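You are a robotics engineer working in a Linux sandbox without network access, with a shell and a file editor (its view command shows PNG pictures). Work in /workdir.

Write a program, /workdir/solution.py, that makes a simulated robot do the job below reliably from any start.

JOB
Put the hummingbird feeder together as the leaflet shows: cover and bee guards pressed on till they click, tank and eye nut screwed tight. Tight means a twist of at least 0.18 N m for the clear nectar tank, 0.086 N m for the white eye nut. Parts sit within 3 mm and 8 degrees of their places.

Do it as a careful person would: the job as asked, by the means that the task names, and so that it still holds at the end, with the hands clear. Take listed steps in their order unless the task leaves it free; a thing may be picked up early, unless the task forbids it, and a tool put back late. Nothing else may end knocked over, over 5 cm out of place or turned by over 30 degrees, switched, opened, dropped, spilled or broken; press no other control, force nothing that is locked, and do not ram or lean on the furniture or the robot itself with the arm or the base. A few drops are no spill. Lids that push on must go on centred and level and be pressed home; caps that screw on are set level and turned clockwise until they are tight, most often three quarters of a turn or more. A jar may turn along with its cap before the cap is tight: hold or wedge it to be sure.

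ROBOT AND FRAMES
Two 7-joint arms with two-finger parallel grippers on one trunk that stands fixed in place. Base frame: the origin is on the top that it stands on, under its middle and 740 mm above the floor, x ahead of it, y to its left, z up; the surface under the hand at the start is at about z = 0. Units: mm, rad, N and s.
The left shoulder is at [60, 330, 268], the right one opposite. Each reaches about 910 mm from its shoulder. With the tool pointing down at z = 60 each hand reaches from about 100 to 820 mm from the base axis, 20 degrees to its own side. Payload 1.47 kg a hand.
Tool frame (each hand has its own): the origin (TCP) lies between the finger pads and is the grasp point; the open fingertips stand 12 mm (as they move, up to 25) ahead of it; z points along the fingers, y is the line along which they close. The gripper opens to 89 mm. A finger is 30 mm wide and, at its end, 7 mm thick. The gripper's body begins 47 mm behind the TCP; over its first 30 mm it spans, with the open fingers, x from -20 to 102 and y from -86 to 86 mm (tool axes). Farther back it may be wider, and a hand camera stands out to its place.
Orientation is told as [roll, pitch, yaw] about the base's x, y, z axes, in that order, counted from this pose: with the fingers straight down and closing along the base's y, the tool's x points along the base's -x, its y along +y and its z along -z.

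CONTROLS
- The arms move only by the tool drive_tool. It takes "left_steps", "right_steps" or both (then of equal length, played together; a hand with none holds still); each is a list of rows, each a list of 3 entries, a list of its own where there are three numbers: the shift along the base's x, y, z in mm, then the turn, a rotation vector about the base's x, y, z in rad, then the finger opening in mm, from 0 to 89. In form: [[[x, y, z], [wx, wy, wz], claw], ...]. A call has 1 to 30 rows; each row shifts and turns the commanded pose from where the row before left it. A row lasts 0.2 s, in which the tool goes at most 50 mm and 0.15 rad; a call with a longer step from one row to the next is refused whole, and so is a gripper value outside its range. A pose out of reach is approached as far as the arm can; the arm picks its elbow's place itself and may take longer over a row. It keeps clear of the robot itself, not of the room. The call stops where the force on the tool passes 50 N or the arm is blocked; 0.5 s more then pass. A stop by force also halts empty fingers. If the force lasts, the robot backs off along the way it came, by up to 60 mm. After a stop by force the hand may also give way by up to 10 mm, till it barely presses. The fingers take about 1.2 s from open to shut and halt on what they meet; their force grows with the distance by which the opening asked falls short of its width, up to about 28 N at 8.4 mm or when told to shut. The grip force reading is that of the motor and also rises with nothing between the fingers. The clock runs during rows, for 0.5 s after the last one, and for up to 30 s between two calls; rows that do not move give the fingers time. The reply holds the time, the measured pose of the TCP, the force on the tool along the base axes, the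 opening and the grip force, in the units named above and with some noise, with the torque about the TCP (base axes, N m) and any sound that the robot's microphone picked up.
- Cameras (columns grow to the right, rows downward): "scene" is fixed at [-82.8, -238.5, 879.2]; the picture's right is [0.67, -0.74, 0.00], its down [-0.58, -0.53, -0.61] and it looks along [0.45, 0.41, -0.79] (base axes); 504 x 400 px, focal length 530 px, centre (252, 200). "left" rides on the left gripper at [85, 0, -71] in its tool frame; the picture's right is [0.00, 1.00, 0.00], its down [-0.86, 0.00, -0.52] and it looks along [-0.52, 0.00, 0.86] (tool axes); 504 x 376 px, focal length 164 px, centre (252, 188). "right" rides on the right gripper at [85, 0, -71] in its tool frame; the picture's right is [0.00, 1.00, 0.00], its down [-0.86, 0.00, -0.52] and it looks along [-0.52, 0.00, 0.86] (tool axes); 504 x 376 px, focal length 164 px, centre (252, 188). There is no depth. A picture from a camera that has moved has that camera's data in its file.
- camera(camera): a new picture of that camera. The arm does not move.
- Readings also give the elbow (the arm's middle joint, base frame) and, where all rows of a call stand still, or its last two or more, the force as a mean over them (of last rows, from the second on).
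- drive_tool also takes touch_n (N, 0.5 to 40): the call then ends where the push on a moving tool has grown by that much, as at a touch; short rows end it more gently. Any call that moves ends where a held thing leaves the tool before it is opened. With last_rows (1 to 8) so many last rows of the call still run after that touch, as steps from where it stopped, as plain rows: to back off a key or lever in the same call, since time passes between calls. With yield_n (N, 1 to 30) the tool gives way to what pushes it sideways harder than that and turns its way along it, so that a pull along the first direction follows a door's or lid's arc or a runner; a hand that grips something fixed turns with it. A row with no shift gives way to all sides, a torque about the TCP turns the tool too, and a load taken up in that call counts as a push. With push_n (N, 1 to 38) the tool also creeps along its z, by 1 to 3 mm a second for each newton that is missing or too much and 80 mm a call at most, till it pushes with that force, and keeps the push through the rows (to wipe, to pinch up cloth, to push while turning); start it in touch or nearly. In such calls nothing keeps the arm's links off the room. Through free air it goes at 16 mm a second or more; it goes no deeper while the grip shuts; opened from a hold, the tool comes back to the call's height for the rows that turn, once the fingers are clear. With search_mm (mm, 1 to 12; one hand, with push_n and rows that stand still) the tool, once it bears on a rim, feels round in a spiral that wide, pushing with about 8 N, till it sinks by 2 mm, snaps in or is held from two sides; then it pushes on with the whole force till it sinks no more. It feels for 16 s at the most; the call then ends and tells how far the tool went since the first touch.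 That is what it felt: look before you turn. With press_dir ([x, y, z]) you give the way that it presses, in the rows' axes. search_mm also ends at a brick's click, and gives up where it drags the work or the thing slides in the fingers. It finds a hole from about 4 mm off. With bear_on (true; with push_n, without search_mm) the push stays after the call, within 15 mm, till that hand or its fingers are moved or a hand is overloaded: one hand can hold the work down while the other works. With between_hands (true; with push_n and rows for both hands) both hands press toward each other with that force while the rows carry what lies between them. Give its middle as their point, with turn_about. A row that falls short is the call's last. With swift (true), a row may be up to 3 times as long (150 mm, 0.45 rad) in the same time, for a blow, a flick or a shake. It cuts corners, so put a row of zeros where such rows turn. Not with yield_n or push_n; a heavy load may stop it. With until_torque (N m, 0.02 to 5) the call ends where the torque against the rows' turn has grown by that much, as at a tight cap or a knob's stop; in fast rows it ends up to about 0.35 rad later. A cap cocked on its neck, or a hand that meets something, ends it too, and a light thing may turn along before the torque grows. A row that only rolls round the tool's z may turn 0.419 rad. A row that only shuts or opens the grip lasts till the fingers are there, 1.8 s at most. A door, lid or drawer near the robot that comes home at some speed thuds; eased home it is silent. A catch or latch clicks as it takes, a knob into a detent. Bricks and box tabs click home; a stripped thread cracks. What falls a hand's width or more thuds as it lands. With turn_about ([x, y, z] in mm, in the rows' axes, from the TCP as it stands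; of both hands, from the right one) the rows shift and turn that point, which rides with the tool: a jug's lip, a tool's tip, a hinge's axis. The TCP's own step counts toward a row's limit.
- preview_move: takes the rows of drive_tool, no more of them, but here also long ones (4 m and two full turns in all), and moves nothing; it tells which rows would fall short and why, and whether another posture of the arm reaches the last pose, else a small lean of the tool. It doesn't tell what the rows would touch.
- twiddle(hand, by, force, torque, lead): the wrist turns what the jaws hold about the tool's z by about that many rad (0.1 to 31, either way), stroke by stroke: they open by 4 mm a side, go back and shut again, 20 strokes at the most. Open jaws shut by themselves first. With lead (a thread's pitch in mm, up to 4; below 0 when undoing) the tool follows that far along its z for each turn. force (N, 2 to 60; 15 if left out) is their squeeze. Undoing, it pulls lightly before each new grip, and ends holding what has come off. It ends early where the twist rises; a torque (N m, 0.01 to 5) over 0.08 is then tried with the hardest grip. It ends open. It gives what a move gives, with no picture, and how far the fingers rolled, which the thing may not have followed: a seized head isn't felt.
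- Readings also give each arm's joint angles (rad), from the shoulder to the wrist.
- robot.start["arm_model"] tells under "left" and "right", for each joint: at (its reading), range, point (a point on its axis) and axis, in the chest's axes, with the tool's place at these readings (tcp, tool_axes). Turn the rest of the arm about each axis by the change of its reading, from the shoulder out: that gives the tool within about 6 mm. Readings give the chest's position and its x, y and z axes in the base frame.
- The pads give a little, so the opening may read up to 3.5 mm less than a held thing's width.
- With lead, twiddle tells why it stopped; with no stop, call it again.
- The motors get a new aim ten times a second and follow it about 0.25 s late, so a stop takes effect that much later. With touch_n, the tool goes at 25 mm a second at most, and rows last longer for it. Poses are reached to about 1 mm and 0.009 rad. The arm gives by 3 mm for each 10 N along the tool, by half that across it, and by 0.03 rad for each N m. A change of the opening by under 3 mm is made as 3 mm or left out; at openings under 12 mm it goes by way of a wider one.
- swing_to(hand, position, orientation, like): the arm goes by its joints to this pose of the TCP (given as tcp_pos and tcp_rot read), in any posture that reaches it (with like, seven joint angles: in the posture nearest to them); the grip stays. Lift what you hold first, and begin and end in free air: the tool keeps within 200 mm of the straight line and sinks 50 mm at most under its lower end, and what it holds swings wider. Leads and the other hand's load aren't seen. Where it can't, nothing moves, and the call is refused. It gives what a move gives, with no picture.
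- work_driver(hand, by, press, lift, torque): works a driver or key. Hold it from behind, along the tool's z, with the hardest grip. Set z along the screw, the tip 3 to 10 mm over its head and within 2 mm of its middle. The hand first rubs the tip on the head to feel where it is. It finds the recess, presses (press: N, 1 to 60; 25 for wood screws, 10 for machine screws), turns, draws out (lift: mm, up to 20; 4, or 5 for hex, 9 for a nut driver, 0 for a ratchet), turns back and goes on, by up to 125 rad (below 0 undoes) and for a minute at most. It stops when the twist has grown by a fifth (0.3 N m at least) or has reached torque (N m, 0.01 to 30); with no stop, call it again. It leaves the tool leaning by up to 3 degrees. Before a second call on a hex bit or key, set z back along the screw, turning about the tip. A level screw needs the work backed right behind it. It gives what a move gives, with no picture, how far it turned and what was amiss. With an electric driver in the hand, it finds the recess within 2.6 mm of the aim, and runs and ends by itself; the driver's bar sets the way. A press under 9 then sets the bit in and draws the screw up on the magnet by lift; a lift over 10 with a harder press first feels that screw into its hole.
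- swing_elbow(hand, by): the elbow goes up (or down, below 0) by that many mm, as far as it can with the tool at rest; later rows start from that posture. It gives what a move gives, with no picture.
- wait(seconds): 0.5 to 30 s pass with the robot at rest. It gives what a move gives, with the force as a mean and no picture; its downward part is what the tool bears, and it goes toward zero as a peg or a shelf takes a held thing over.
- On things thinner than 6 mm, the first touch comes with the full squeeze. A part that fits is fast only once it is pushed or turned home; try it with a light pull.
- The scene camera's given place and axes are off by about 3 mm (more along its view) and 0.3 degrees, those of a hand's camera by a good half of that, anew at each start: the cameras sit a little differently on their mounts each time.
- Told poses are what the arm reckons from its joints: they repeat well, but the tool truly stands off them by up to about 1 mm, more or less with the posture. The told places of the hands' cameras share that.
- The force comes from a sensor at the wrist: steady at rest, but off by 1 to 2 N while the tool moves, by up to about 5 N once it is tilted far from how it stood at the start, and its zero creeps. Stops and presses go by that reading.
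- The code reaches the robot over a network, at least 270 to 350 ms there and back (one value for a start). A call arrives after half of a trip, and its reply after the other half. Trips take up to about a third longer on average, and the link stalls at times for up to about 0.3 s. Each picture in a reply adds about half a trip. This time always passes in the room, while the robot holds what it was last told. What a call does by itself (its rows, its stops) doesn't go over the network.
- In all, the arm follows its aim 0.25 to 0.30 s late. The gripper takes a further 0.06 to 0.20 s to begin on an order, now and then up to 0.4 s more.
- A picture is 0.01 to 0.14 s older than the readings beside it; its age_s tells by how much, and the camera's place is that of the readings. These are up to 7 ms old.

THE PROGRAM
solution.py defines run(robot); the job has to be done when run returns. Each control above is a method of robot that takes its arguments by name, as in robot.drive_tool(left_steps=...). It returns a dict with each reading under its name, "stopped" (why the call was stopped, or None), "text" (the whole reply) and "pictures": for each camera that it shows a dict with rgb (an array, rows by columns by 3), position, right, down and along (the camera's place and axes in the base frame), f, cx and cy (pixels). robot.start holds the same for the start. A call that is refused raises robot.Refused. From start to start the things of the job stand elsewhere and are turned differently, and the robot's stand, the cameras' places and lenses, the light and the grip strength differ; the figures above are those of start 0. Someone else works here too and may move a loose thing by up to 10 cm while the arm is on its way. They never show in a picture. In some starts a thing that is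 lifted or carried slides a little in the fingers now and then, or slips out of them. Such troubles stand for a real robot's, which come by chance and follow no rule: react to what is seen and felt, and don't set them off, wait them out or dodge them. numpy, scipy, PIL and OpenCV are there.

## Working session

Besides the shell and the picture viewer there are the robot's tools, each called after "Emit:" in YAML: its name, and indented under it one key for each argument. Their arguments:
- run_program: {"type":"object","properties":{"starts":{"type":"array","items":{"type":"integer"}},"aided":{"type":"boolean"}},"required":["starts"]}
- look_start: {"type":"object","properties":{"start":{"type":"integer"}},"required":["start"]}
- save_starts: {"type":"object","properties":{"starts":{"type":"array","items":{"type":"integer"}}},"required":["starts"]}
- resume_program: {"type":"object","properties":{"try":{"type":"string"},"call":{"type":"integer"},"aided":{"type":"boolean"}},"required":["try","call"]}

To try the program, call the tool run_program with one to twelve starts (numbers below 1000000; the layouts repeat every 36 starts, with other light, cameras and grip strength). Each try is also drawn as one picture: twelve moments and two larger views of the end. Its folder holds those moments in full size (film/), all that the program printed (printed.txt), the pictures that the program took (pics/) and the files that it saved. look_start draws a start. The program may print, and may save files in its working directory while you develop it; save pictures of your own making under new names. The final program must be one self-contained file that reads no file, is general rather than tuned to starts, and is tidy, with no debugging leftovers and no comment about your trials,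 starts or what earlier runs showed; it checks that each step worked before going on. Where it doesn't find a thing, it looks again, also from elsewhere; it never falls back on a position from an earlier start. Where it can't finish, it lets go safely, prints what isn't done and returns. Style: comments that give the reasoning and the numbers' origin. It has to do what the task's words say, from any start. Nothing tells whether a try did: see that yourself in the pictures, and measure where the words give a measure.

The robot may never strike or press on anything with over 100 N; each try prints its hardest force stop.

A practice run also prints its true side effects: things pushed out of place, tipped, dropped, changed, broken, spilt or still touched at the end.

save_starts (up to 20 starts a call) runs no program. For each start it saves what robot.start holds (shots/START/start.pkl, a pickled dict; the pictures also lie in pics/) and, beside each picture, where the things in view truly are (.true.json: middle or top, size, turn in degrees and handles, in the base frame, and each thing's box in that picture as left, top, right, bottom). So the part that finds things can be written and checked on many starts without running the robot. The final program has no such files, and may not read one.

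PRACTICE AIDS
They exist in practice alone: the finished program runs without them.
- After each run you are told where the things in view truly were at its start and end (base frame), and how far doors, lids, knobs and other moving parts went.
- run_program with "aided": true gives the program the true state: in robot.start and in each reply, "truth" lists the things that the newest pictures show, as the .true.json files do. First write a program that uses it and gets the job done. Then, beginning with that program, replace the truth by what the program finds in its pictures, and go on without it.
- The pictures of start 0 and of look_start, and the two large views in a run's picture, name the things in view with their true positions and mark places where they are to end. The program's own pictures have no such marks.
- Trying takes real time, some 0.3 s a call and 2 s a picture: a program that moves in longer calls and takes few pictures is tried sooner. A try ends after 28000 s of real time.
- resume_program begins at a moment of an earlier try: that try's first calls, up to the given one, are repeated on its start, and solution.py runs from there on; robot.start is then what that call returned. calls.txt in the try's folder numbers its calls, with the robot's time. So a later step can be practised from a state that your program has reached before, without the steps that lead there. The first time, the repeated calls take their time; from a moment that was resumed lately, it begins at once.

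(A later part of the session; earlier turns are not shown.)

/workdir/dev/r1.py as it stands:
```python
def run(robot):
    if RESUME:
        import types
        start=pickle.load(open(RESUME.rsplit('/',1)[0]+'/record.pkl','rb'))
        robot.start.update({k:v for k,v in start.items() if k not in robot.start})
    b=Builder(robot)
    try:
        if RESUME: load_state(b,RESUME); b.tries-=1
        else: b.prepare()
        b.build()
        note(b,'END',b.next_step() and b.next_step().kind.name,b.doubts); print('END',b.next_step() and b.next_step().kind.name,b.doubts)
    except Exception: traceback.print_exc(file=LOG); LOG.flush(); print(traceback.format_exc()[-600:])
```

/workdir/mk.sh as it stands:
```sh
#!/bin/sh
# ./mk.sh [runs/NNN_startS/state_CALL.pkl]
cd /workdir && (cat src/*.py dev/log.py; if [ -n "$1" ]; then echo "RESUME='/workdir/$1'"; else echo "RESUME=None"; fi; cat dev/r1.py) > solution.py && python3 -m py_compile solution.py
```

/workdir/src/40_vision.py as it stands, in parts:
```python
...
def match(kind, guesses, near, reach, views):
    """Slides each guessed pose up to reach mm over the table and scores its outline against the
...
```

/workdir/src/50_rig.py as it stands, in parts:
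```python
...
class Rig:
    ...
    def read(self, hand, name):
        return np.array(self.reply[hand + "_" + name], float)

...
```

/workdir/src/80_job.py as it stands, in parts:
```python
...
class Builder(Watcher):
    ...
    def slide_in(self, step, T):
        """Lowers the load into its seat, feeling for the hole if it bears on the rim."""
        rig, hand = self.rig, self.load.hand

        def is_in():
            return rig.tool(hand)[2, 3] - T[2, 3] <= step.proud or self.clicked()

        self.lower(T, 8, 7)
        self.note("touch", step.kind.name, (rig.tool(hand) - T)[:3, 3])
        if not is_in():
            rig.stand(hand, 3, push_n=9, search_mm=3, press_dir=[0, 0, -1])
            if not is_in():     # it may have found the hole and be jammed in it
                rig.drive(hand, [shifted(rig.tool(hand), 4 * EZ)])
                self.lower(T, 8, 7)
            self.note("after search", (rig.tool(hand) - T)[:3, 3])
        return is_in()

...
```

Emit:
resume_program:
  try: "024_start0"
  call: 660

```text
start 0: the program ran to its end; ended at 1291 s after 116 calls; force stops 0; side effects: none; picture: runs/027_start0/film.png
truly, at the start (base frame, mm): feeder basin middle [456.0, 264.0, 12.0], turned -98.0 degrees; green perch middle [55.0, 174.0, 8.0], turned -32.0 degrees; white feeder flower middle [473.0, 60.0, 6.0], turned 11.0 degrees; green perch middle [206.0, 243.0, 8.0], turned 144.0 degrees; white feeder flower middle [557.0, -33.0, 6.0], turned 31.0 degrees; green perch middle [362.0, 53.0, 8.0], turned -136.0 degrees; white feeder flower middle [427.0, -98.0, 6.0], turned 12.0 degrees; green perch middle [352.0, 195.0, 8.0], turned 27.0 degrees; white feeder flower middle [362.0, -103.0, 6.0], turned -8.0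 degrees; red rain hat middle [375.0, 494.0, 15.0], turned -174.0 degrees; green ant moat middle [497.0, 514.0, 11.0], turned 164.0 degrees; feeder cover middle [178.0, 534.0, 16.0], turned 60.0 degrees; yellow bee guard middle [503.0, -26.0, 8.0], turned -118.0 degrees; yellow bee guard middle [423.0, -26.0, 8.0], turned 19.0 degrees; yellow bee guard middle [319.0, -52.0, 8.0], turned 162.0 degrees; yellow bee guard middle [457.0, -160.0, 8.0], turned 108.0 degrees
truly, at the end (base frame, mm): feeder basin middle [470.0, 256.0, 12.0], turned 154.0 degrees; green perch middle [414.0, 186.0, 29.0], turned -128.0 degrees; white feeder flower middle [442.0, 221.0, 34.0], turned 14.0 degrees; green perch middle [399.0, 312.0, 29.0], turned 142.0 degrees; white feeder flower middle [435.0, 285.0, 34.0], turned -3.0 degrees; green perch middle [541.0, 201.0, 29.0], turned -38.0 degrees; white feeder flower middle [507.0, 229.0, 34.0], turned 35.0 degrees; red rain hat middle [470.0, 257.0, 151.0], turned 133.0 degrees; green ant moat middle [470.0, 257.0, 177.0], turned 112.0 degrees; feeder cover middle [470.0, 256.0, 32.0], turned -128.0 degrees; yellow bee guard middle [441.0, 220.0, 47.0], turned 164.0 degrees; yellow bee guard middle [506.0, 228.0, 47.0], turned 155.0 degrees; yellow bee guard middle [434.0, 285.0, 47.0], turned 108.0 degrees; clear nectar tank middle [470.0, 256.0, 114.0], turned -137.0 degrees; white eye nut middle [470.0, 256.0, 209.0], turned -142.0 degrees; drying block middle [362.0, 642.0, 11.0], turned -97.0 degrees
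END None []
```

```bash
cd /workdir && awk '/touch eye/{f=1} f' runs/027_start0/notes.txt | cut -c1-130 | tail -22
```

```text
#27 82s pull 2.50
#34 125s twist 0.00 6.91 0 [470.9 256.4 246.4] [-1.4  0.3  7.3]
#40 163s twist 0.01 10.04 0 [471.4 256.8 245.2] [ 0.6 -0.5  6.5]
#46 199s twist 0.02 13.20 0 [471.5 257.  244.5] [ 0.4 -0.6  6.8]
#52 236s twist 0.02 16.33 0 [471.  256.2 243.9] [ 0.8 -0.8  7.2]
#58 274s twist 0.02 19.48 0 [469.9 256.4 242.9] [-0.5 -1.6  5.5]
#64 304s twist 0.01 22.61 0 [469.9 256.3 242.3] [-1.5 -0.6  7.1]
#70 340s twist 0.01 25.76 0 [470.2 257.  241.4] [-1.3 -1.1  7.1]
#76 378s twist 0.01 28.89 0 [470.9 255.7 240.7] [ 1.7 -0.2  7.1]
#82 414s twist 0.01 32.04 0 [470.7 257.1 239.9] [ 0.5 -1.6  6.6]
#88 449s twist 0.01 35.17 0 [470.6 256.3 239.4] [ 0.4 -0.3  6.2]
#94 480s twist -0.03 37.71 7 [470.3 257.2 238.9] [-0.2  0.7  0.5]
#96 489s twist 0.06 37.76 6 [471.2 256.8 238.9] [-0.3  1.   7. ]
#98 498s twist 0.07 37.82 5 [470.2 256.1 238.9] [ 0.3 -0.7  9.8]
#100 505s twist 0.07 37.88 4 [469.9 256.2 238.9] [ 0.7 -1.2 12.3]
#102 513s twist 0.07 37.94 3 [469.3 256.5 239. ] [ 0.8 -2.5 13.2]
#104 521s twist 0.11 38.00 2 [469.7 256.5 238.9] [-1.3 -1.2 15.9]
#106 530s twist 0.11 38.05 2 [469.7 256.8 238.9] [-1.1 -1.5 18.4]
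#108 538s twist 0.14 38.11 2 [470. 257. 239.] [-1.3 -2.1 19.8]
#114 545s feeder rain hat [469.8 256.6 136.2] yaw 167.5 tilt 0.8 0.84
#114 545s seated eye nut [-0.57 -1.37  0.5 ] 9.69 0.68 0.07
#116 548s END None []
```

```bash
cd /workdir && ./mk.sh && cat > dev/s.py <<'E'
# summary of runs: python3 dev/s.py 028 029 ...
import sys,glob,re
for a in sys.argv[1:]:
  for d in sorted(glob.glob(f'/workdir/runs/{a}*')):
    try: L=open(d+'/notes.txt').read().split('\n')
    except Exception: continue
    out=[]
    for l in L:
        m=re.match(r'#(\d+) (\d+)s (.*)',l)
        if not m: continue
        n,t,w=m.groups()
        if w.startswith('====='): p=w.split(); out.append(f"{p[-3][:3]}{p[-1] if p[-1]!='1' else ''}@{n}")
        elif w.startswith('TROUBLE'): out.append('!'+w[8:60]+'!')
        elif w.startswith('SLIP'): out.append('SLIP')
        elif w.startswith('after search'): out.append('srch')
        elif w.startswith('survey'): out.append('S'+w[7:w.index(']')+1].replace("'",''))
        elif w.startswith('END'): out.append(f'{w} @{n} {t}s')
    print(d.split('/')[-1],' '.join(out))
E
```

```text
(no output)
```

Emit:
run_program:
  starts: [1,5,7,10,12,14]

```text
start 1: the program ran to its end; ended at 1142 s after 630 calls; force stops 0; side effects: none; picture: runs/028_start1/film.png
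truly, at the start (base frame, mm): feeder basin middle [425.0, -39.0, 12.0], turned 80.0 degrees; green perch middle [432.0, -220.0, 8.0], turned 65.0 degrees; white feeder flower middle [338.0, -255.0, 6.0], turned -161.0 degrees; green perch middle [158.0, -67.0, 8.0], turned -73.0 degrees; white feeder flower middle [507.0, -226.0, 6.0], turned -95.0 degrees; green perch middle [401.0, -329.0, 8.0], turned 97.0 degrees; white feeder flower middle [347.0, -439.0, 6.0], turned 104.0 degrees; green perch middle [492.0, -301.0, 8.0], turned 33.0 degrees; white feeder flower middle [507.0, -443.0, 6.0], turned -23.0 degrees; red rain hat middle [515.0, 182.0, 15.0], turned 154.0 degrees; green ant moat middle [565.0, 312.0, 11.0], turned -40.0 degrees; feeder cover middle [163.0, 144.0, 16.0], turned 111.0 degrees; yellow bee guard middle [548.0, -334.0, 8.0], turned -168.0 degrees; yellow bee guard middle [105.0, -201.0, 8.0], turned 16.0 degrees; yellow bee guard middle [215.0, -32.0, 8.0], turned -149.0 degrees; yellow bee guard middle [313.0, -118.0, 8.0], turned -125.0 degrees
truly, at the end (base frame, mm): feeder basin middle [415.0, -54.0, 12.0], turned 82.0 degrees; green perch middle [505.0, -50.0, 29.0], turned 2.0 degrees; white feeder flower middle [412.0, -9.0, 34.0], turned -123.0 degrees; green perch middle [418.0, -144.0, 29.0], turned -88.0 degrees; white feeder flower middle [368.0, -57.0, 34.0], turned -103.0 degrees; green perch middle [325.0, -58.0, 29.0], turned -178.0 degrees; white feeder flower middle [459.0, -51.0, 34.0], turned 144.0 degrees; green perch middle [411.0, 36.0, 29.0], turned 92.0 degrees; white feeder flower middle [417.0, -99.0, 34.0], turned 58.0 degrees; red rain hat middle [515.0, 182.0, 15.0], turned 154.0 degrees; green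 ant moat middle [565.0, 312.0, 11.0], turned -40.0 degrees; feeder cover middle [415.0, -54.0, 32.0], turned 92.0 degrees; yellow bee guard middle [417.0, -100.0, 47.0], turned 175.0 degrees; yellow bee guard middle [103.0, -200.0, 8.0], turned 18.0 degrees; yellow bee guard middle [369.0, -56.0, 47.0], turned 175.0 degrees; yellow bee guard middle [461.0, -52.0, 47.0], turned -141.0 degrees
Trouble: the bee guard has slipped out.
Trouble: the left hand can't get at the bee guard.
Trouble: the left hand can't get at the bee guard.
Trouble: the left hand can't get a view.
Trouble: the left hand can't get a view.
Trouble: the left hand can't get a view.
Trouble: the left hand can't get a view.
Trouble: the left hand can't get a view.
Trouble: the left hand can't get a view.
END bee guard []

start 5: the program ran to its end; ended at 1674 s after 1019 calls; force stops 0; side effects: none; picture: runs/028_start5/film.png
truly, at the start (base frame, mm): feeder basin middle [372.0, 220.0, 12.0], turned 176.0 degrees; green perch middle [340.0, 31.0, 8.0], turned 41.0 degrees; white feeder flower middle [573.0, -141.0, 6.0], turned 134.0 degrees; green perch middle [423.0, 116.0, 8.0], turned 151.0 degrees; white feeder flower middle [468.0, -69.0, 6.0], turned 91.0 degrees; green perch middle [199.0, 114.0, 8.0], turned 85.0 degrees; white feeder flower middle [101.0, 42.0, 6.0], turned -109.0 degrees; green perch middle [361.0, 126.0, 8.0], turned 102.0 degrees; white feeder flower middle [509.0, 264.0, 6.0], turned 88.0 degrees; red rain hat middle [472.0, 488.0, 15.0], turned 11.0 degrees; green ant moat middle [166.0, 426.0, 11.0], turned 138.0 degrees; feeder cover middle [299.0, 466.0, 16.0], turned -88.0 degrees; yellow bee guard middle [430.0, -7.0, 8.0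], turned 98.0 degrees; yellow bee guard middle [498.0, 66.0, 8.0], turned 80.0 degrees; yellow bee guard middle [263.0, -190.0, 8.0], turned 68.0 degrees; yellow bee guard middle [88.0, -67.0, 8.0], turned 25.0 degrees
truly, at the end (base frame, mm): green perch middle [429.0, 135.0, 29.0], turned -59.0 degrees; white feeder flower middle [344.0, 190.0, 34.0], turned 67.0 degrees; green perch middle [337.0, 290.0, 29.0], turned 121.0 degrees; green perch middle [460.0, 259.0, 29.0], turned 31.0 degrees; white feeder flower middle [422.0, 235.0, 34.0], turned -111.0 degrees; green perch middle [305.0, 166.0, 29.0], turned -149.0 degrees; white feeder flower middle [359.0, 253.0, 34.0], turned 120.0 degrees; red rain hat middle [383.0, 213.0, 151.0], turned -34.0 degrees; green ant moat middle [382.0, 213.0, 177.0], turned 66.0 degrees; feeder cover middle [383.0, 213.0, 32.0], turned -149.0 degrees; white eye nut middle [383.0, 213.0, 209.0], turned 4.0 degrees; honey biscuit box middle [315.0, -875.0, 20.0], turned 0.0 degrees; drying block middle [440.0, 625.0, 11.0], turned -90.0 degrees; guava sweet box middle [180.0, -875.0, 17.0], turned 0.0 degrees
Trouble: no tank is to be found.
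Trouble: the grip on the cover failed.
END None []

start 7: the program ran to its end; ended at 939 s after 563 calls; force stops 0; side effects: none; picture: runs/028_start7/film.png
truly, at the start (base frame, mm): feeder basin middle [456.0, -62.0, 12.0], turned 121.0 degrees; green perch middle [206.0, -88.0, 8.0], turned -10.0 degrees; white feeder flower middle [330.0, -402.0, 6.0], turned 44.0 degrees; green perch middle [541.0, -402.0, 8.0], turned -34.0 degrees; white feeder flower middle [550.0, -490.0, 6.0], turned 114.0 degrees; green perch middle [412.0, -344.0, 8.0], turned 14.0 degrees; white feeder flower middle [467.0, -214.0, 6.0], turned 88.0 degrees; green perch middle [379.0, -293.0, 8.0], turned -106.0 degrees; white feeder flower middle [413.0, -446.0, 6.0], turned -164.0 degrees; red rain hat middle [471.0, 236.0, 15.0], turned -101.0 degrees; green ant moat middle [252.0, 479.0, 11.0], turned 66.0 degrees; feeder cover middle [248.0, 231.0, 16.0], turned 106.0 degrees; yellow bee guard middle [392.0, 105.0, 8.0], turned -159.0 degrees; yellow bee guard middle [314.0, 3.0, 8.0], turned -173.0 degrees; yellow bee guard middle [156.0, -274.0, 8.0], turned 176.0 degrees; yellow bee guard middle [260.0, -110.0, 8.0], turned 64.0 degrees
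truly, at the end (base frame, mm): feeder basin middle [458.0, -54.0, 12.0], turned 123.0 degrees; green perch middle [461.0, -144.0, 29.0], turned -88.0 degrees; white feeder flower middle [456.0, -8.0, 34.0], turned 165.0 degrees; green perch middle [548.0, -51.0, 29.0], turned 2.0 degrees; white feeder flower middle [460.0, -101.0, 34.0], turned -88.0 degrees; green perch middle [368.0, -57.0, 29.0], turned -178.0 degrees; white feeder flower middle [505.0, -51.0, 34.0], turned 74.0 degrees; green perch middle [455.0, 36.0, 29.0], turned 92.0 degrees; white feeder flower middle [412.0, -57.0, 34.0], turned -106.0 degrees; red rain hat middle [471.0, 236.0, 15.0], turned -101.0 degrees; green ant moat middle [252.0, 479.0, 11.0], turned 66.0 degrees; feeder cover middle [458.0, -54.0, 32.0], turned 92.0 degrees; yellow bee guard middle [504.0, -53.0, 47.0], turned 162.0 degrees; yellow bee guard middle [314.0, 3.0, 8.0], turned -173.0 degrees; yellow bee guard middle [460.0, -100.0, 47.0], turned 81.0 degrees; yellow bee guard middle [412.0, -56.0, 47.0], turned 28.0 degrees
Trouble: the grip on the flower failed.
Trouble: there is no way to take the bee guard.
Trouble: the left hand can't get at the bee guard.
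Trouble: the left hand can't get at the bee guard.
Trouble: there is no way to take the bee guard.
Trouble: there is no way to take the bee guard.
Trouble: there is no way to take the bee guard.
Trouble: there is no way to take the bee guard.
Trouble: there is no way to take the bee guard.
Trouble: there is no way to take the bee guard.
Trouble: there is no way to take the bee guard.
Trouble: there is no way to take the bee guard.
END bee guard []

start 10: the program ran to its end; ended at 409 s after 693 calls; force stops 0; side effects: none; picture: runs/028_start10/film.png
truly, at the start (base frame, mm): feeder basin middle [556.0, 48.0, 12.0], turned -11.0 degrees; green perch middle [210.0, -85.0, 8.0], turned -40.0 degrees; white feeder flower middle [682.0, 103.0, 6.0], turned -108.0 degrees; green perch middle [448.0, -80.0, 8.0], turned 58.0 degrees; white feeder flower middle [406.0, -180.0, 6.0], turned 102.0 degrees; green perch middle [224.0, 163.0, 8.0], turned -58.0 degrees; white feeder flower middle [334.0, -49.0, 6.0], turned -159.0 degrees; green perch middle [405.0, 40.0, 13.0], turned 13.0 degrees; white feeder flower middle [532.0, -106.0, 6.0], turned -134.0 degrees; red rain hat middle [846.0, -161.0, 15.0], turned 162.0 degrees; green ant moat middle [865.0, 306.0, 11.0], turned -7.0 degrees; feeder cover middle [815.0, 45.0, 16.0], turned 180.0 degrees; yellow bee guard middle [473.0, -182.0, 8.0], turned 126.0 degrees; yellow bee guard middle [451.0, 223.0, 8.0], turned -36.0 degrees; yellow bee guard middle [425.0, -25.0, 8.0], turned -127.0 degrees; yellow bee guard middle [364.0, 291.0, 8.0], turned -42.0 degrees
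truly, at the end (base frame, mm): feeder basin middle [557.0, 47.0, 12.0], turned -11.0 degrees; green perch middle [210.0, -85.0, 8.0], turned -40.0 degrees; white feeder flower middle [682.0, 103.0, 6.0], turned -108.0 degrees; green perch middle [448.0, -80.0, 8.0], turned 58.0 degrees; white feeder flower middle [406.0, -180.0, 6.0], turned 102.0 degrees; green perch middle [224.0, 163.0, 8.0], turned -58.0 degrees; green perch middle [405.0, 40.0, 13.0], turned 13.0 degrees; white feeder flower middle [532.0, -106.0, 6.0], turned -134.0 degrees; red rain hat middle [846.0, -161.0, 15.0], turned 162.0 degrees; green ant moat middle [865.0, 306.0, 11.0], turned -7.0 degrees; feeder cover middle [557.0, 47.0, 32.0], turned -155.0 degrees; yellow bee guard middle [473.0, -182.0, 8.0], turned 126.0 degrees; yellow bee guard middle [451.0, 223.0, 8.0], turned -36.0 degrees; yellow bee guard middle [364.0, 291.0, 8.0], turned -42.0 degrees; clear nectar tank middle [687.0, -142.0, 27.0], turned -47.0 degrees; white eye nut middle [630.0, 172.0, 9.0], turned 55.0 degrees
Trouble: the left hand did not arrive (out of reach).
Trouble: the left hand can't get a view.
Trouble: the left hand can't get a view.
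Trouble: the left hand can't get a view.
Trouble: the left hand can't get a view.
Trouble: the left hand can't get a view.
Trouble: the left hand can't get a view.
END perch []

start 12: the program ran to its end; ended at 827 s after 873 calls; force stops 0; side effects: none; picture: runs/028_start12/film.png
truly, at the start (base frame, mm): feeder basin middle [452.0, -209.0, 12.0], turned 80.0 degrees; green perch middle [475.0, -408.0, 8.0], turned 9.0 degrees; white feeder flower middle [300.0, -729.0, 6.0], turned -88.0 degrees; green perch middle [337.0, -553.0, 8.0], turned -111.0 degrees; white feeder flower middle [231.0, -731.0, 6.0], turned -10.0 degrees; green perch middle [460.0, -654.0, 8.0], turned -159.0 degrees; white feeder flower middle [313.0, -344.0, 6.0], turned -157.0 degrees; green perch middle [324.0, -266.0, 8.0], turned 141.0 degrees; white feeder flower middle [382.0, -393.0, 6.0], turned 126.0 degrees; red rain hat middle [484.0, -24.0, 15.0], turned -70.0 degrees; green ant moat middle [358.0, -36.0, 11.0], turned 145.0 degrees; feeder cover middle [196.0, -88.0, 16.0], turned -36.0 degrees; yellow bee guard middle [302.0, -673.0, 8.0], turned -164.0 degrees; yellow bee guard middle [487.0, -579.0, 8.0], turned -50.0 degrees; yellow bee guard middle [157.0, -307.0, 8.0], turned -17.0 degrees; yellow bee guard middle [101.0, -415.0, 8.0], turned -130.0 degrees
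truly, at the end (base frame, mm): feeder basin middle [449.0, -209.0, 12.0], turned 80.0 degrees; green perch middle [375.0, -158.0, 29.0], turned 145.0 degrees; white feeder flower middle [411.0, -184.0, 34.0], turned -71.0 degrees; green perch middle [500.0, -135.0, 29.0], turned 55.0 degrees; white feeder flower middle [487.0, -234.0, 34.0], turned 38.0 degrees; green perch middle [523.0, -261.0, 29.0], turned -35.0 degrees; white feeder flower middle [422.0, -248.0, 34.0], turned -125.0 degrees; green perch middle [397.0, -283.0, 29.0], turned -125.0 degrees; white feeder flower middle [474.0, -172.0, 34.0], turned -161.0 degrees; red rain hat middle [484.0, -24.0, 15.0], turned -70.0 degrees; green ant moat middle [358.0, -36.0, 11.0], turned 145.0 degrees; feeder cover middle [449.0, -209.0, 32.0], turned -125.0 degrees; yellow bee guard middle [302.0, -673.0, 8.0], turned -164.0 degrees; yellow bee guard middle [487.0, -579.0, 8.0], turned -50.0 degrees; yellow bee guard middle [157.0, -306.0, 8.0], turned -14.0 degrees; yellow bee guard middle [101.0, -415.0, 8.0], turned -130.0 degrees
Trouble: the right hand did not arrive (out of reach).
Trouble: the right hand can't get a view.
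Trouble: the right hand can't get a view.
Trouble: the right hand can't get a view.
Trouble: the right hand can't get a view.
Trouble: the right hand can't get a view.
Trouble: the right hand can't get a view.
Trouble: the right hand can't get a view.
END bee guard []

start 14: the program ran to its end; ended at 1063 s after 654 calls; force stops 0; side effects: none; picture: runs/028_start14/film.png
truly, at the start (base frame, mm): feeder basin middle [444.0, -225.0, 12.0], turned 56.0 degrees; green perch middle [568.0, -345.0, 8.0], turned -61.0 degrees; white feeder flower middle [707.0, -288.0, 6.0], turned 125.0 degrees; green perch middle [777.0, -456.0, 8.0], turned 16.0 degrees; white feeder flower middle [591.0, -213.0, 6.0], turned 127.0 degrees; green perch middle [639.0, -391.0, 8.0], turned 31.0 degrees; white feeder flower middle [660.0, -472.0, 6.0], turned -89.0 degrees; green perch middle [322.0, -376.0, 8.0], turned -151.0 degrees; white feeder flower middle [405.0, -514.0, 6.0], turned 41.0 degrees; red rain hat middle [360.0, 13.0, 15.0], turned -122.0 degrees; green ant moat middle [120.0, 136.0, 11.0], turned 38.0 degrees; feeder cover middle [138.0, -103.0, 16.0], turned 111.0 degrees; yellow bee guard middle [828.0, -416.0, 8.0], turned 99.0 degrees; yellow bee guard middle [535.0, -389.0, 8.0], turned -151.0 degrees; yellow bee guard middle [530.0, -102.0, 8.0], turned 172.0 degrees; yellow bee guard middle [481.0, -612.0, 8.0], turned 6.0 degrees
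truly, at the end (base frame, mm): feeder basin middle [434.0, -224.0, 12.0], turned 48.0 degrees; green perch middle [520.0, -198.0, 29.0], turned 17.0 degrees; white feeder flower middle [388.0, -236.0, 34.0], turned 124.0 degrees; green perch middle [347.0, -250.0, 29.0], turned -163.0 degrees; white feeder flower middle [477.0, -210.0, 34.0], turned 93.0 degrees; green perch middle [407.0, -138.0, 29.0], turned 107.0 degrees; white feeder flower middle [420.0, -181.0, 34.0], turned -110.0 degrees; green perch middle [459.0, -311.0, 29.0], turned -73.0 degrees; white feeder flower middle [447.0, -268.0, 34.0], turned -1.0 degrees; red rain hat middle [434.0, -224.0, 151.0], turned -154.0 degrees; green ant moat middle [34.0, 102.0, 11.0], turned 35.0 degrees; feeder cover middle [434.0, -224.0, 32.0], turned 17.0 degrees; yellow bee guard middle [478.0, -211.0, 47.0], turned -155.0 degrees; yellow bee guard middle [390.0, -237.0, 47.0], turned 162.0 degrees; yellow bee guard middle [447.0, -268.0, 47.0], turned -22.0 degrees; clear nectar tank middle [434.0, -224.0, 114.0], turned -39.0 degrees
Trouble: the grip on the ant moat failed.
Trouble: the right hand can't get a view.
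Trouble: the right hand can't get a view.
Trouble: the right hand can't get a view.
Trouble: the right hand can't get a view.
Trouble: the right hand can't get a view.
Trouble: the right hand can't get a view.
Trouble: the right hand can't get a view.
END ant moat []
```

```bash
cd /workdir; python3 dev/s.py 028 029 03
```

```text
028_start1 S[] cov@45 per@95 SLIP per@124 per@155 per@207 flo@233 flo@276 flo@302 srch flo@334 srch gua@360 gua@405 gua@434 !the bee guard has slipped out! gua2@453 gua3@478 SLIP srch gua@529 !the left hand can't get at the bee guard! gua2@573 !the left hand can't get at the bee guard! gua3@601 !the left hand can't get a view! !the left hand can't get a view! !the left hand can't get a view! !the left hand can't get a view! !the left hand can't get a view! !the left hand can't get a view! END bee guard [] @630 1039s
028_start10 S[] cov@35 cov2@60 !the left hand did not arrive (out of reach)! per3@171 !the left hand can't get a view! per4@243 !the left hand can't get a view! per5@315 !the left hand can't get a view! per6@387 !the left hand can't get a view! per7@459 !the left hand can't get a view! per8@531 !the left hand can't get a view! END perch [] @693 520s
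028_start12 S[] cov@53 per@102 per@132 per@163 per@190 flo@221 flo@254 flo@286 flo@313 gua@343 !the right hand did not arrive (out of reach)! !the right hand can't get a view! !the right hand can't get a view! !the right hand can't get a view! !the right hand can't get a view! !the right hand can't get a view! !the right hand can't get a view! !the right hand can't get a view! END bee guard [] @873 804s
028_start14 S[] cov@37 per@86 per@113 per@144 per@170 per2@201 flo@226 flo@252 flo@281 flo@312 gua@339 gua@383 gua@425 gua@452 tan@486 tan2@519 tan3@547 hat@605 moa@636 !the grip on the ant moat failed! moa2@649 !the right hand can't get a view! moa3@654 !the right hand can't get a view! moa4@654 !the right hand can't get a view! moa5@654 !the right hand can't get a view! moa6@654 !the right hand can't get a view! moa7@654 !the right hand can't get a view! moa8@654 !the right hand can't get a view! END ant moat [] @654 1035s
028_start5 S[cover, tank, rain hat, ant moat, eye nut, wooden block] cov@50 S[cover, tank, rain hat, ant moat, eye nut, wooden block] S[cover, tank, rain hat, ant moat, eye nut, wooden block] S[cover, tank, rain hat, ant moat, eye nut, wooden block] !no tank is to be found! cov2@187 S[] !the grip on the cover failed! cov3@282 per@318 per@346 per@378 per@407 flo@438 flo@467 flo@501 srch flo@534 gua@564 gua@593 gua@624 gua@657 tan@691 SLIP tan2@715 hat@778 moa@810 moa2@837 srch nut@866 nut2@896 END None [] @1019 2008s
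028_start7 S[] cov@45 per@93 per@122 per@152 per@180 flo@210 flo@235 !the grip on the flower failed! flo2@252 flo@281 flo@311 srch gua@341 !there is no way to take the bee guard! gua2@346 srch gua@374 gua@404 !the left hand can't get at the bee guard! gua2@440 !the left hand can't get at the bee guard! gua3@447 gua4@491 gua@523 !there is no way to take the bee guard! gua2@532 !there is no way to take the bee guard! gua3@536 !there is no way to take the bee guard! gua4@540 !there is no way to take the bee guard! gua5@544 !there is no way to take the bee guard! gua6@548 !there is no way to take the bee guard! gua7@552 !there is no way to take the bee guard! gua8@556 !there is no way to take the bee guard! END bee guard [] @563 825s
```

```bash
cd /workdir && cat > dev/l.sh <<'E'
#!/bin/sh
# dev/l.sh RUN from to : log lines
awk -v a=$2 -v b=$3 '{n=$1; sub("#","",n); if (n+0>=a && n+0<=b) print}' /workdir/runs/$1/log.txt | sed 's/would fall short//; s/left hand/L/g; s/right hand/R/g' | cut -c1-${4:-200}
E
chmod +x dev/l.sh; dev/l.sh 028_start10 88 104 260; echo; dev/l.sh 028_start12 343 364 260
```

```text
88 pre l 
89 dri l 6 {'touch_n': 5} p [720.0, 260.6, 37.3] r [-0.    0.   -2.88] F [0.6, 0.2, -0.4] Tz -0.01 op 54.0 sw -20 q7 0.572 
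90 dri l 1  p [720.0, 260.6, 37.6] r [-0.    0.   -2.88] F [0.4, 0.4, -0.3] Tz 0.01 op 40.4 sw -20 q7 0.572 
91 dri l 2  p [719.2, 260.7, 66.4] r [-0.    0.   -2.88] F [0.2, -0.3, -0.9] Tz 0.0 op 40.4 sw -20 q7 0.562 
92 pre l ['L : row 5, 6 (row 5: the arm would meet the other arm; short by 13.0 mm and 0.017 rad; no clear posture reaches the last pose from here; it does with the tool turned by [0.227,']
93 pre l ['L : row 6, 7 (row 6: the arm would meet the other arm; short by 81.0 mm and 0.175 rad; no clear posture reaches the last pose from here; it does with the tool turned by [0.227,']
94 pre l ['L : row 5, 6, 7 (row 5: the arm would meet the other arm; short by 31.0 mm and 0.052 rad; no clear posture reaches the last pose from here; it does with the tool turned by [0.2']
95 pre l ['L : row 5, 6, 7, 8 (row 5: the arm would meet the other arm; short by 15.0 mm and 0.035 rad; no clear posture reaches the last pose from here; it does with the tool turned by [']
96 pre l ['L : row 5, 6, 7 (row 5: the arm would meet the other arm; short by 42.0 mm and 0.07 rad; no clear posture reaches the last pose from here; it does with the tool turned by [0.22']
97 pre l ['L : row 5, 6, 7, 8 (row 5: the arm would meet the other arm; short by 20.0 mm and 0.052 rad; no clear posture reaches the last pose from here; it does with the tool turned by [']
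98 pre l ['L : row 5 (row 5: the arm would meet the other arm; short by 11.0 mm and 0.017 rad; no clear posture reaches the last pose from here; it does with the tool turned by [-0.244, 0']
99 pre l ['L : row 6, 7 (row 6: the arm would meet the other arm; short by 11.0 mm and 0.035 rad; no clear posture reaches the last pose from here; it does with the tool turned by [-0.244']
100 pre l ['L : row 5, 6 (row 5: the arm would meet the other arm; short by 65.0 mm and 0.14 rad; no clear posture reaches the last pose from here; it does with the tool turned by [-0.244,']
101 pre l ['L : row 6, 7, 8 (row 6: the arm would meet the other arm; short by 53.0 mm and 0.14 rad; no clear posture reaches the last pose from here; it does with the tool turned by [-0.2']
102 pre l ['L : row 5, 6 (row 5: the arm would meet the other arm; short by 65.0 mm and 0.14 rad; no clear posture reaches the last pose from here; it does with the tool turned by [-0.244,']
103 pre l ['L : row 6, 7, 8 (row 6: the arm would meet the other arm; short by 59.0 mm and 0.157 rad; no clear posture reaches the last pose from here; it does with the tool turned by [-0.']
104 pre l ['L : row 5, 6 (row 5: the arm would meet the other arm; short by 31.0 mm and 0.052 rad; no clear posture reaches the last pose from here; it does with the tool turned by [-0.175']

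343 cam r 
#343 443s feeder covered basin [ 448.6 -209.2   15.8] yaw 55.4 tilt 0.1 0.92
#343 443s seated flower [-0.3   0.54 -0.84] 1.44 0.94 0.80
#343 443s ===== bee guard try 1
#343 444s plan bee guard [ 160.4 -307.5    8.2] yaw -86.0 tilt 90.0 right Spot cost 4.92 w 16.0 lean 45>45 to [296.  93.   8.]
344 pre r 
345 dri r 20  p [189.7, -284.8, 53.5] r [-0.    0.79  0.65] F [-0.3, 0.2, -0.5] Tz 0.02 op 88.9 sw -1 q7 3.07 
346 cam r 
347 dri r 3  p [287.7, -287.3, 70.4] r [-0.    0.79  0.65] F [-0.4, 0.2, -0.6] Tz 0.03 op 88.9 sw 1 q7 3.016 
348 cam r 
349 dri r 3  p [202.8, -273.7, 70.2] r [-0.01  0.78  0.65] F [-0.5, 0.0, -0.4] Tz 0.02 op 88.9 sw -1 q7 3.07 
350 cam r 
#350 453s inspect bee guard True [ 156.4 -306.9   -0.7] yaw 2.5 tilt 0.8 (0.72, 0.96, 2) 19
#350 453s plan bee guard [ 156.4 -306.9   -0.7] yaw 2.5 tilt 0.8 right Spot cost 4.04 w 16.0 lean 38>38 to [300. 100.   0.]
351 dri r 1  p [203.7, -273.4, 70.2] r [-0.    0.78  0.65] F [0.0, 0.2, -0.5] Tz 0.01 op 27.9 sw -1 q7 3.068 
352 pre r 
353 dri r 22  p [170.5, -302.2, 43.9] r [ 0.01 -0.67 -2.83] F [0.0, 0.1, -0.4] Tz 0.01 op 27.9 sw -1 q7 -0.021 
354 pre r 
355 dri r 5 {'touch_n': 5} p [160.0, -305.1, 31.2] r [ 0.01 -0.67 -2.84] F [-0.1, 0.0, -0.4] Tz 0.0 op 27.9 sw -1 q7 -0.016 
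356 dri r 1  p [160.0, -305.1, 31.2] r [ 0.01 -0.67 -2.84] F [-0.1, 0.0, -0.3] Tz 0.0 op 15.2 sw -1 q7 -0.016 
357 dri r 3  p [160.0, -305.3, 33.4] r [ 0.01 -0.67 -2.84] F [-0.2, -0.1, -0.7] Tz -0.01 op 15.2 sw -1 q7 -0.017 ["R out of reach, approached as far as the arm can: row 1 (row 1: the arm would meet the robot's body; short by 8.0 mm and 0.0 rad)"]
#357 464s TROUBLE the R did not arrive (out of reach)
358 dri r 1  p [160.0, -305.2, 33.4] r [ 0.01 -0.67 -2.84] F [-0.2, -0.1, -0.7] Tz 0.0 op 15.2 sw -1 q7 -0.017 ["R out of reach, approached as far as the arm can: row 1 (row 1: the arm would meet the robot's body; short by 30.0 mm and 0.0 rad)"]
359 pre r ["R : row 1, 2, 3 (row 1: the arm would meet the robot's body; short by 59.0 mm and 0.0 rad; another posture of the arm reaches the last pose)"]
360 pre r ["R : row 1, 2 (row 1: the arm would meet the robot's body; short by 59.0 mm and 0.0 rad; another posture of the arm reaches the last pose)"]
361 pre r ["R : row 1, 2, 3 (row 1: the arm would meet the robot's body; short by 84.0 mm and 0.0 rad; another posture of the arm reaches the last pose)"]
362 pre r ["R : row 1, 2 (row 1: the arm would meet the robot's body; short by 84.0 mm and 0.0 rad; another posture of the arm reaches the last pose)"]
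363 pre r ["R : row 1, 2, 3, 4 (row 1: the arm would meet the robot's body; short by 27.0 mm and 0.0 rad; another posture of the arm reaches the last pose)"]
364 pre r ["R : row 1, 2, 3, 4 (row 1: the arm would meet the robot's body; short by 27.0 mm and 0.0 rad; another posture of the arm reaches the last pose)"]
```

```bash
cd /workdir && dev/l.sh 028_start10 60 87 170 | grep -v " cam "; grep -m1 "^92 " runs/028_start10/log.txt | cut -c1-50;  grep -E "^[0-9]+ dri r" runs/028_start10/log.txt | tail -2 | cut -c1-160; dev/l.sh 028_start10 120 171 230 | grep -v " pre " | head -20
```

```text
60 dri l 3  p [700.5, 245.7, 79.7] r [-0.    0.52 -2.49] F [0.7, -0.2, -0.7] Tz 0.04 op 54.0 sw 11 q7 1.316 
#60 98s ===== cover try 2
#60 98s plan cover [719.6 259.9   3.4] yaw 59.9 tilt 0.2 left Seat cost 0.34 w 42.0 lean 0>0 to [558.  48.  17.]
61 pre l 
62 dri l 30  p [569.0, 58.1, 107.3] r [-0.   -0.04  0.47] F [0.5, -0.1, -0.3] Tz -0.01 op 54.0 sw -18 q7 -1.904 
63 dri l 3  p [557.9, 47.4, 107.3] r [0.   0.01 0.23] F [0.4, -0.5, 0.2] Tz -0.01 op 88.8 sw -20 q7 -2.129 
65 pre l 
66 dri l 9  p [568.2, 121.9, 106.0] r [ 0.   -0.    1.43] F [0.5, -0.3, -0.2] Tz 0.0 op 88.8 sw -11 q7 -1.157 
68 pre l 
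69 dri l 9  p [557.1, 47.3, 107.2] r [ 0.   -0.    2.63] F [0.4, -0.1, 0.0] Tz 0.0 op 88.8 sw -7 q7 0.099 
71 pre l ['L : row 2, 3 (row 2: the arm would meet the other arm; short by 25.0 mm and 0.401 rad; no clear posture reaches the last pose from here; it does with the tool 
72 pre l ['L : row 2, 3, 4 (row 2: the arm would meet the other arm; short by 25.0 mm and 0.401 rad; no clear posture reaches the last pose from here; it does with the to
73 pre l ['L : row 2, 3, 4, 5, 6 (row 2: the arm would meet the other arm; short by 14.0 mm and 0.279 rad; no clear posture reaches the last pose from here; it does with 
74 pre l ['L : row 2, 3, 4, 5 (row 2: the arm would meet the other arm; short by 25.0 mm and 0.401 rad; no clear posture reaches the last pose from here; it does with the
75 pre l ['L : row 2, 3, 4, 5, 6, 7 (row 2: the arm would meet the other arm; short by 92.0 mm and 0.0 rad; no clear posture reaches the last pose from here; it does with
76 pre l ['L : row 1, 2, 3, 4, 5 (row 1: the arm would meet the other arm; short by 19.0 mm and 0.0 rad; no clear posture reaches the last pose from here; it does with th
77 pre l 
78 dri l 18  p [557.4, 47.7, 107.3] r [-0.01  0.   -1.26] F [0.4, 0.2, -0.2] Tz 0.0 op 88.8 sw -6 q7 2.478 
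#79 115s mount left [-0.98  0.42  3.22  0.04 -5.66 -4.86] 0.83 4 [556.1  48.2   0.1] yaw 1.9 tilt 0.1
#79 115s plan cover [719.6 259.9   3.4] yaw 59.9 tilt 0.2 left Seat cost 0.04 w 42.0 lean 0>0 to [558.  48.  17.]
80 pre l 
81 dri l 14  p [637.8, 237.3, 128.6] r [ 0.   -0.01 -2.88] F [0.3, -0.1, 0.3] Tz -0.01 op 88.8 sw -75 q7 1.059 
82 swi l 0 {'by': 400} p [638.6, 238.0, 129.4] r [ 0.   -0.01 -2.88] F [0.6, 0.0, 0.0] Tz 0.0 op 88.8 sw -17 q7 0.632 ['L out of reach, approached as far as the arm can: 
84 dri l 3  p [719.5, 259.6, 128.2] r [ 0.   -0.01 -2.88] F [0.9, -0.1, 0.3] Tz -0.01 op 88.8 sw -21 q7 0.548 
#85 125s inspect cover True [719.9 260.4  -0.1] yaw 59.8 tilt 0.1 (0.95, 0.94, 2) 20
#85 125s plan cover [719.9 260.4  -0.1] yaw 59.8 tilt 0.1 left Seat cost 0.04 w 42.0 lean 0>0 to [558.  48.  17.]
86 dri l 1  p [719.4, 259.5, 128.3] r [ 0.   -0.01 -2.88] F [0.6, -0.1, 0.3] Tz -0.01 op 54.0 sw -21 q7 0.548 
87 dri l 2  p [719.9, 260.7, 59.1] r [-0.    0.   -2.88] F [0.3, 0.0, 0.5] Tz -0.02 op 54.0 sw -20 q7 0.569 
92 pre l ['left hand would fall short: row 5, 6 (r
31 dri r 12  p [328.5, -60.6, 300.3] r [ 0.    0.   -2.36] F [0.2, 0.0, 0.0] Tz 0.01 op 88.8 sw -9 q7 -0.11 
34 dri r 7  p [442.7, 51.3, 299.9] r [ 0.    0.5  -2.36] F [0.0, 0.9, 0.4] Tz -0.06 op 88.8 sw -4 q7 -0.066 
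135 dri l 12  p [475.3, 94.9, 99.9] r [ 0.   -0.    2.63] F [0.5, 0.3, -1.0] Tz -0.01 op 40.4 sw -56 q7 0.71 
136 cam l 
150 dri l 11  p [535.1, 163.0, 100.0] r [-0.    0.    1.13] F [0.5, -0.5, -0.7] Tz 0.0 op 40.4 sw -70 q7 -0.922 
151 cam l 
152 dri l 2  p [598.6, 133.0, 98.6] r [0.   0.   1.12] F [0.4, -0.3, -0.8] Tz 0.0 op 40.4 sw -71 q7 -1.009 
153 cam l 
#153 177s held cover [-0.06 -0.1   0.58] [-0.13 -0.26 -0.16] moved 0.46 found 0.82 0.85
155 dri l 12  p [555.8, 48.0, 69.7] r [-0.   -0.01  2.79] F [0.1, -0.1, -0.7] Tz 0.01 op 40.4 sw -60 q7 0.801 
156 dri l 17 {'touch_n': 7} p [556.7, 47.0, 54.7] r [-0.    0.    2.79] F [0.4, -0.3, 1.0] Tz 0.0 op 40.4 sw -59 q7 0.808 ['stopped in row 15 (L): touch']
#156 187s touch cover [ 0.49 -1.02  1.22]
157 dri l 5 {'push_n': 15} p [557.1, 46.8, 54.5] r [-0.    0.    2.79] F [-2.8, 3.1, 15.5] Tz 0.02 op 40.4 sw -59 q7 0.808 
#157 189s press 15 [ 0.4 -0.2 -0.2] [-2.8  3.1 15.5] []
158 dri l 5 {'push_n': 22} p [557.4, 46.8, 54.2] r [-0.    0.01  2.79] F [-1.4, 3.6, 19.7] Tz -0.03 op 40.4 sw -59 q7 0.81 
#158 191s press 22 [ 0.7 -0.2 -0.5] [-1.4  3.6 19.7] []
159 dri l 5 {'push_n': 30} p [557.3, 46.8, 53.4] r [-0.    0.01  2.79] F [-5.6, 6.8, 29.8] Tz -0.01 op 40.4 sw -59 q7 0.81 ['heard: snap']
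#159 194s press 30 [ 0.6 -0.2 -1.3] [-5.6  6.8 29.8] ['snap']
160 dri l 1  p [557.5, 46.9, 53.3] r [-0.    0.01  2.79] F [0.5, -0.1, 0.1] Tz 0.0 op 54.0 sw -58 q7 0.808 
161 dri l 2  p [553.6, 48.3, 56.5] r [0.   0.   2.79] F [0.5, -0.3, 0.0] Tz 0.0 op 54.0 sw -58 q7 0.806 
168 dri l 3  p [557.6, 47.5, 101.7] r [0.   0.   2.79] F [0.6, 0.1, -0.3] Tz -0.01 op 88.8 sw -58 q7 0.777 
169 swi l 0 {'by': 400} p [557.6, 47.6, 103.2] r [0.   0.   2.79] F [0.2, -0.2, 0.0] Tz 0.0 op 88.8 sw -12 q7 0.333 ['L out of reach, approached as far as the arm can: row 1']
```

View /workdir/runs/028_start10/film/11_409s.png

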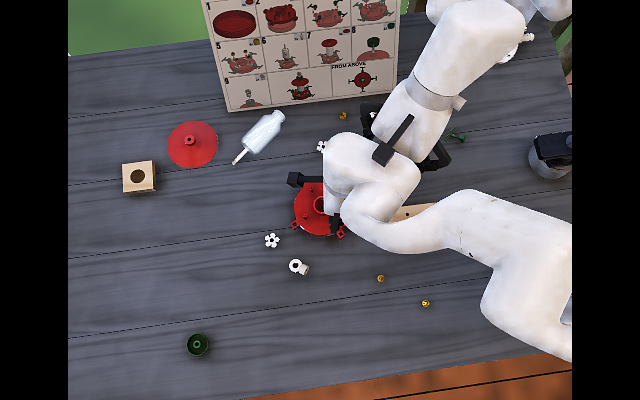

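```bash
cd /workdir && dev/l.sh 028_start1 529 606 215 | grep -v " cam " | grep -v "pre [lr] $" | awk '!(/ pre /&&c++>0&&p){print} {p=/ pre /}' | cut -c1-215 | head -50
```

```text
#529 865s feeder covered basin [414.9 -53.8  16.3] yaw -87.5 tilt 0.1 0.80
#529 865s seated bee guard [-0.11 -0.01  0.1 ] 2.25 0.99 0.78
#529 865s ===== bee guard try 1
#529 866s plan bee guard [ 103.3 -207.8    5.9] yaw 131.3 tilt 89.9 right Spot cost 5.68 w 16.0 lean 37>16 to [375. 120.   7.]
531 dri l 30  p [416.2, 572.5, 349.2] r [ 0.   -0.   -2.65] F [-0.9, 0.6, -0.1] Tz 0.0 op 88.7 sw -5 q7 -0.058 
532 dri l 7  p [259.5, 675.8, 349.3] r [-0.    0.   -2.09] F [-1.4, 0.7, 0.2] Tz 0.01 op 88.7 sw -13 q7 0.155 
534 dri r 30  p [180.6, -200.6, 158.4] r [ 0.   -0.41 -1.89] F [-0.2, 0.2, -0.4] Tz -0.01 op 27.5 sw -22 q7 -0.522 
535 dri r 4  p [180.3, -200.2, 63.7] r [ 0.   -0.4  -1.88] F [-0.2, 0.7, 0.1] Tz 0.0 op 88.7 sw -14 q7 -0.431 
537 dri r 3  p [110.1, -177.1, 63.8] r [ 0.   -0.39 -1.89] F [0.0, 0.3, -0.1] Tz -0.02 op 88.7 sw -20 q7 -0.29 
540 dri r 13  p [188.3, -207.6, 63.8] r [-0.4  -0.03 -0.38] F [-0.5, 0.6, -0.2] Tz 0.01 op 88.7 sw -6 q7 -1.826 
542 dri r 3  p [109.6, -177.4, 63.8] r [-0.39 -0.04 -0.38] F [-0.1, 0.5, 0.2] Tz 0.0 op 88.7 sw -11 q7 -1.662 
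#543 885s inspect bee guard True [ 104.9 -200.8    0.3] yaw -2.5 tilt 0.3 (0.85, 0.95, 2) 19
#543 885s plan bee guard [ 104.9 -200.8    0.3] yaw -2.5 tilt 0.3 left Seat cost 3.08 w 16.0 lean 15>15 to [413.  -8.  39.]
545 dri r 30  p [370.2, -355.4, 350.3] r [-0.1  -0.13 -2.6 ] F [-0.3, 0.3, -0.4] Tz 0.0 op 88.7 sw 4 q7 -0.578 
546 dri r 13  p [260.5, -675.9, 350.2] r [-0.01  0.    2.09] F [-0.4, 0.5, -0.4] Tz -0.02 op 88.7 sw 12 q7 0.131 
548 dri l 30  p [367.6, -64.0, 350.0] r [ 0.28 -0.17 -2.06] F [-1.0, 0.3, 0.1] Tz 0.02 op 88.7 sw 9 q7 1.871 
549 dri l 19  p [169.9, -209.8, 65.5] r [ 0.21 -0.34 -2.06] F [-1.1, 0.7, 0.1] Tz 0.04 op 88.7 sw -9 q7 2.822 
551 dri l 3  p [103.4, -175.5, 66.4] r [ 0.22 -0.34 -2.06] F [-1.2, 1.1, 0.1] Tz 0.05 op 88.7 sw -2 q7 2.829 
554 dri l 30  p [115.7, -5.7, 186.9] r [ 0.  -0.   1.8] F [-1.0, 0.7, 0.7] Tz 0.0 op 88.7 sw -4 q7 0.112 
555 dri l 30  p [185.1, -178.9, 94.0] r [-0.21 -0.34 -0.91] F [-1.5, 0.7, 0.4] Tz 0.07 op 88.7 sw 1 q7 -3.051 
556 dri l 1  p [185.8, -190.8, 66.3] r [-0.21 -0.34 -0.91] F [-1.2, 0.6, 0.9] Tz 0.07 op 88.7 sw 0 q7 -3.079 
558 dri l 3  p [103.2, -176.0, 65.6] r [-0.22 -0.34 -0.9 ] F [-0.8, 1.1, 0.9] Tz 0.04 op 88.7 sw 0 q7 -2.613 
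561 dri l 30  p [105.6, -6.9, 241.2] r [0.   0.   1.24] F [-1.1, 0.3, 0.8] Tz -0.01 op 88.7 sw 10 q7 -0.597 
562 dri l 30  p [168.2, -186.3, 241.9] r [ 0.21 -0.34 -2.07] F [-1.3, 0.5, 0.2] Tz 0.07 op 88.7 sw 9 q7 2.217 
563 dri l 4  p [167.8, -186.9, 121.7] r [ 0.22 -0.34 -2.07] F [-1.4, 0.6, 0.0] Tz 0.08 op 88.7 sw -12 q7 2.784 
565 dri l 3  p [101.4, -152.7, 120.7] r [ 0.22 -0.34 -2.07] F [-1.2, 0.5, 0.5] Tz 0.06 op 88.7 sw -4 q7 2.793 
568 dri l 30  p [119.6, -4.8, 171.7] r [-0.   -0.    1.38] F [-1.3, 0.4, 0.4] Tz -0.01 op 88.7 sw 8 q7 -0.478 
569 dri l 27  p [185.0, -167.0, 121.8] r [-0.22 -0.35 -0.91] F [-1.7, 0.9, -0.3] Tz 0.07 op 88.7 sw 1 q7 -3.033 
571 dri l 3  p [99.9, -151.9, 121.2] r [-0.21 -0.34 -0.9 ] F [-1.1, 0.8, 0.5] Tz 0.06 op 88.7 sw 0 q7 -2.581 
#572 933s inspect bee guard True [ 105.2 -201.3   -0.6] yaw -10.0 tilt 0.1 (0.77, 0.97, 2) 19
#572 934s plan bee guard [ 105.2 -201.3   -0.6] yaw -10.0 tilt 0.1 left Seat cost 3.28 w 16.0 lean 15>15 to [413.  -8.  39.]
573 dri l 1  p [100.0, -152.0, 121.0] r [-0.21 -0.34 -0.91] F [-1.2, 0.7, 0.4] Tz 0.06 op 28.1 sw 0 q7 -2.592 
#573 935s TROUBLE the L can't get at the bee guard
#573 935s ===== bee guard try 2
#573 936s plan bee guard [ 105.2 -201.3   -0.6] yaw -10.0 tilt 0.1 left Seat cost 3.60 w 16.0 lean 15>15 to [413.  -8.  39.]
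575 dri l 30  p [109.4, -6.8, 240.7] r [0.   0.   1.66] F [-1.2, 0.1, 0.6] Tz 0.0 op 28.1 sw 8 q7 -0.159 
576 dri l 30  p [167.6, -184.4, 157.6] r [ 0.21 -0.34 -2.06] F [-1.5, 0.2, 0.6] Tz 0.08 op 28.1 sw -5 q7 2.517 
577 dri l 6  p [169.9, -210.4, 65.0] r [ 0.21 -0.34 -2.06] F [-1.9, 0.5, 0.2] Tz 0.1 op 88.7 sw -9 q7 2.813 
579 dri l 3  p [103.6, -177.4, 65.7] r [ 0.21 -0.34 -2.06] F [-1.2, 0.7, 0.3] Tz 0.08 op 88.7 sw -3 q7 2.857 
582 dri l 30  p [115.9, -5.6, 184.7] r [0.   0.   1.79] F [-1.5, 0.7, 0.2] Tz 0.0 op 88.7 sw -4 q7 0.113 
583 dri l 30  p [184.8, -178.6, 91.7] r [-0.21 -0.33 -0.91] F [-1.8, 0.8, 0.6] Tz 0.08 op 88.7 sw 0 q7 -3.044 
584 dri l 1  p [187.1, -191.1, 65.4] r [-0.21 -0.33 -0.91] F [-1.6, 0.8, 0.6] Tz 0.09 op 88.7 sw 0 q7 -3.079 
586 dri l 3  p [102.6, -175.9, 63.8] r [-0.21 -0.34 -0.91] F [-1.5, 0.7, 0.3] Tz 0.07 op 88.7 sw 0 q7 -2.621 
589 dri l 30  p [105.6, -7.3, 240.4] r [-0.   -0.    1.25] F [-1.6, 0.8, 0.0] Tz 0.0 op 88.7 sw 11 q7 -0.59 
590 dri l 30  p [168.6, -187.4, 240.3] r [ 0.21 -0.34 -2.06] F [-1.8, 0.7, 0.3] Tz 0.09 op 88.7 sw 9 q7 2.213 
591 dri l 4  p [167.6, -186.8, 120.1] r [ 0.21 -0.34 -2.06] F [-1.6, 1.0, 0.4] Tz 0.08 op 88.7 sw -12 q7 2.777 
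593 dri l 3  p [102.3, -153.4, 120.6] r [ 0.22 -0.34 -2.07] F [-1.9, 0.9, 0.2] Tz 0.09 op 88.7 sw -4 q7 2.789 
596 dri l 30  p [120.5, -4.5, 170.9] r [0.   0.   1.38] F [-1.5, 0.5, 0.4] Tz 0.0 op 88.7 sw 7 q7 -0.487 
597 dri l 27  p [186.6, -167.4, 119.9] r [-0.21 -0.33 -0.9 ] F [-1.3, 0.7, 0.3] Tz 0.06 op 88.7 sw 1 q7 -3.028 
599 dri l 3  p [100.4, -153.6, 120.6] r [-0.22 -0.34 -0.91] F [-1.1, 0.5, -0.1] Tz 0.05 op 88.7 sw 0 q7 -2.613 
```

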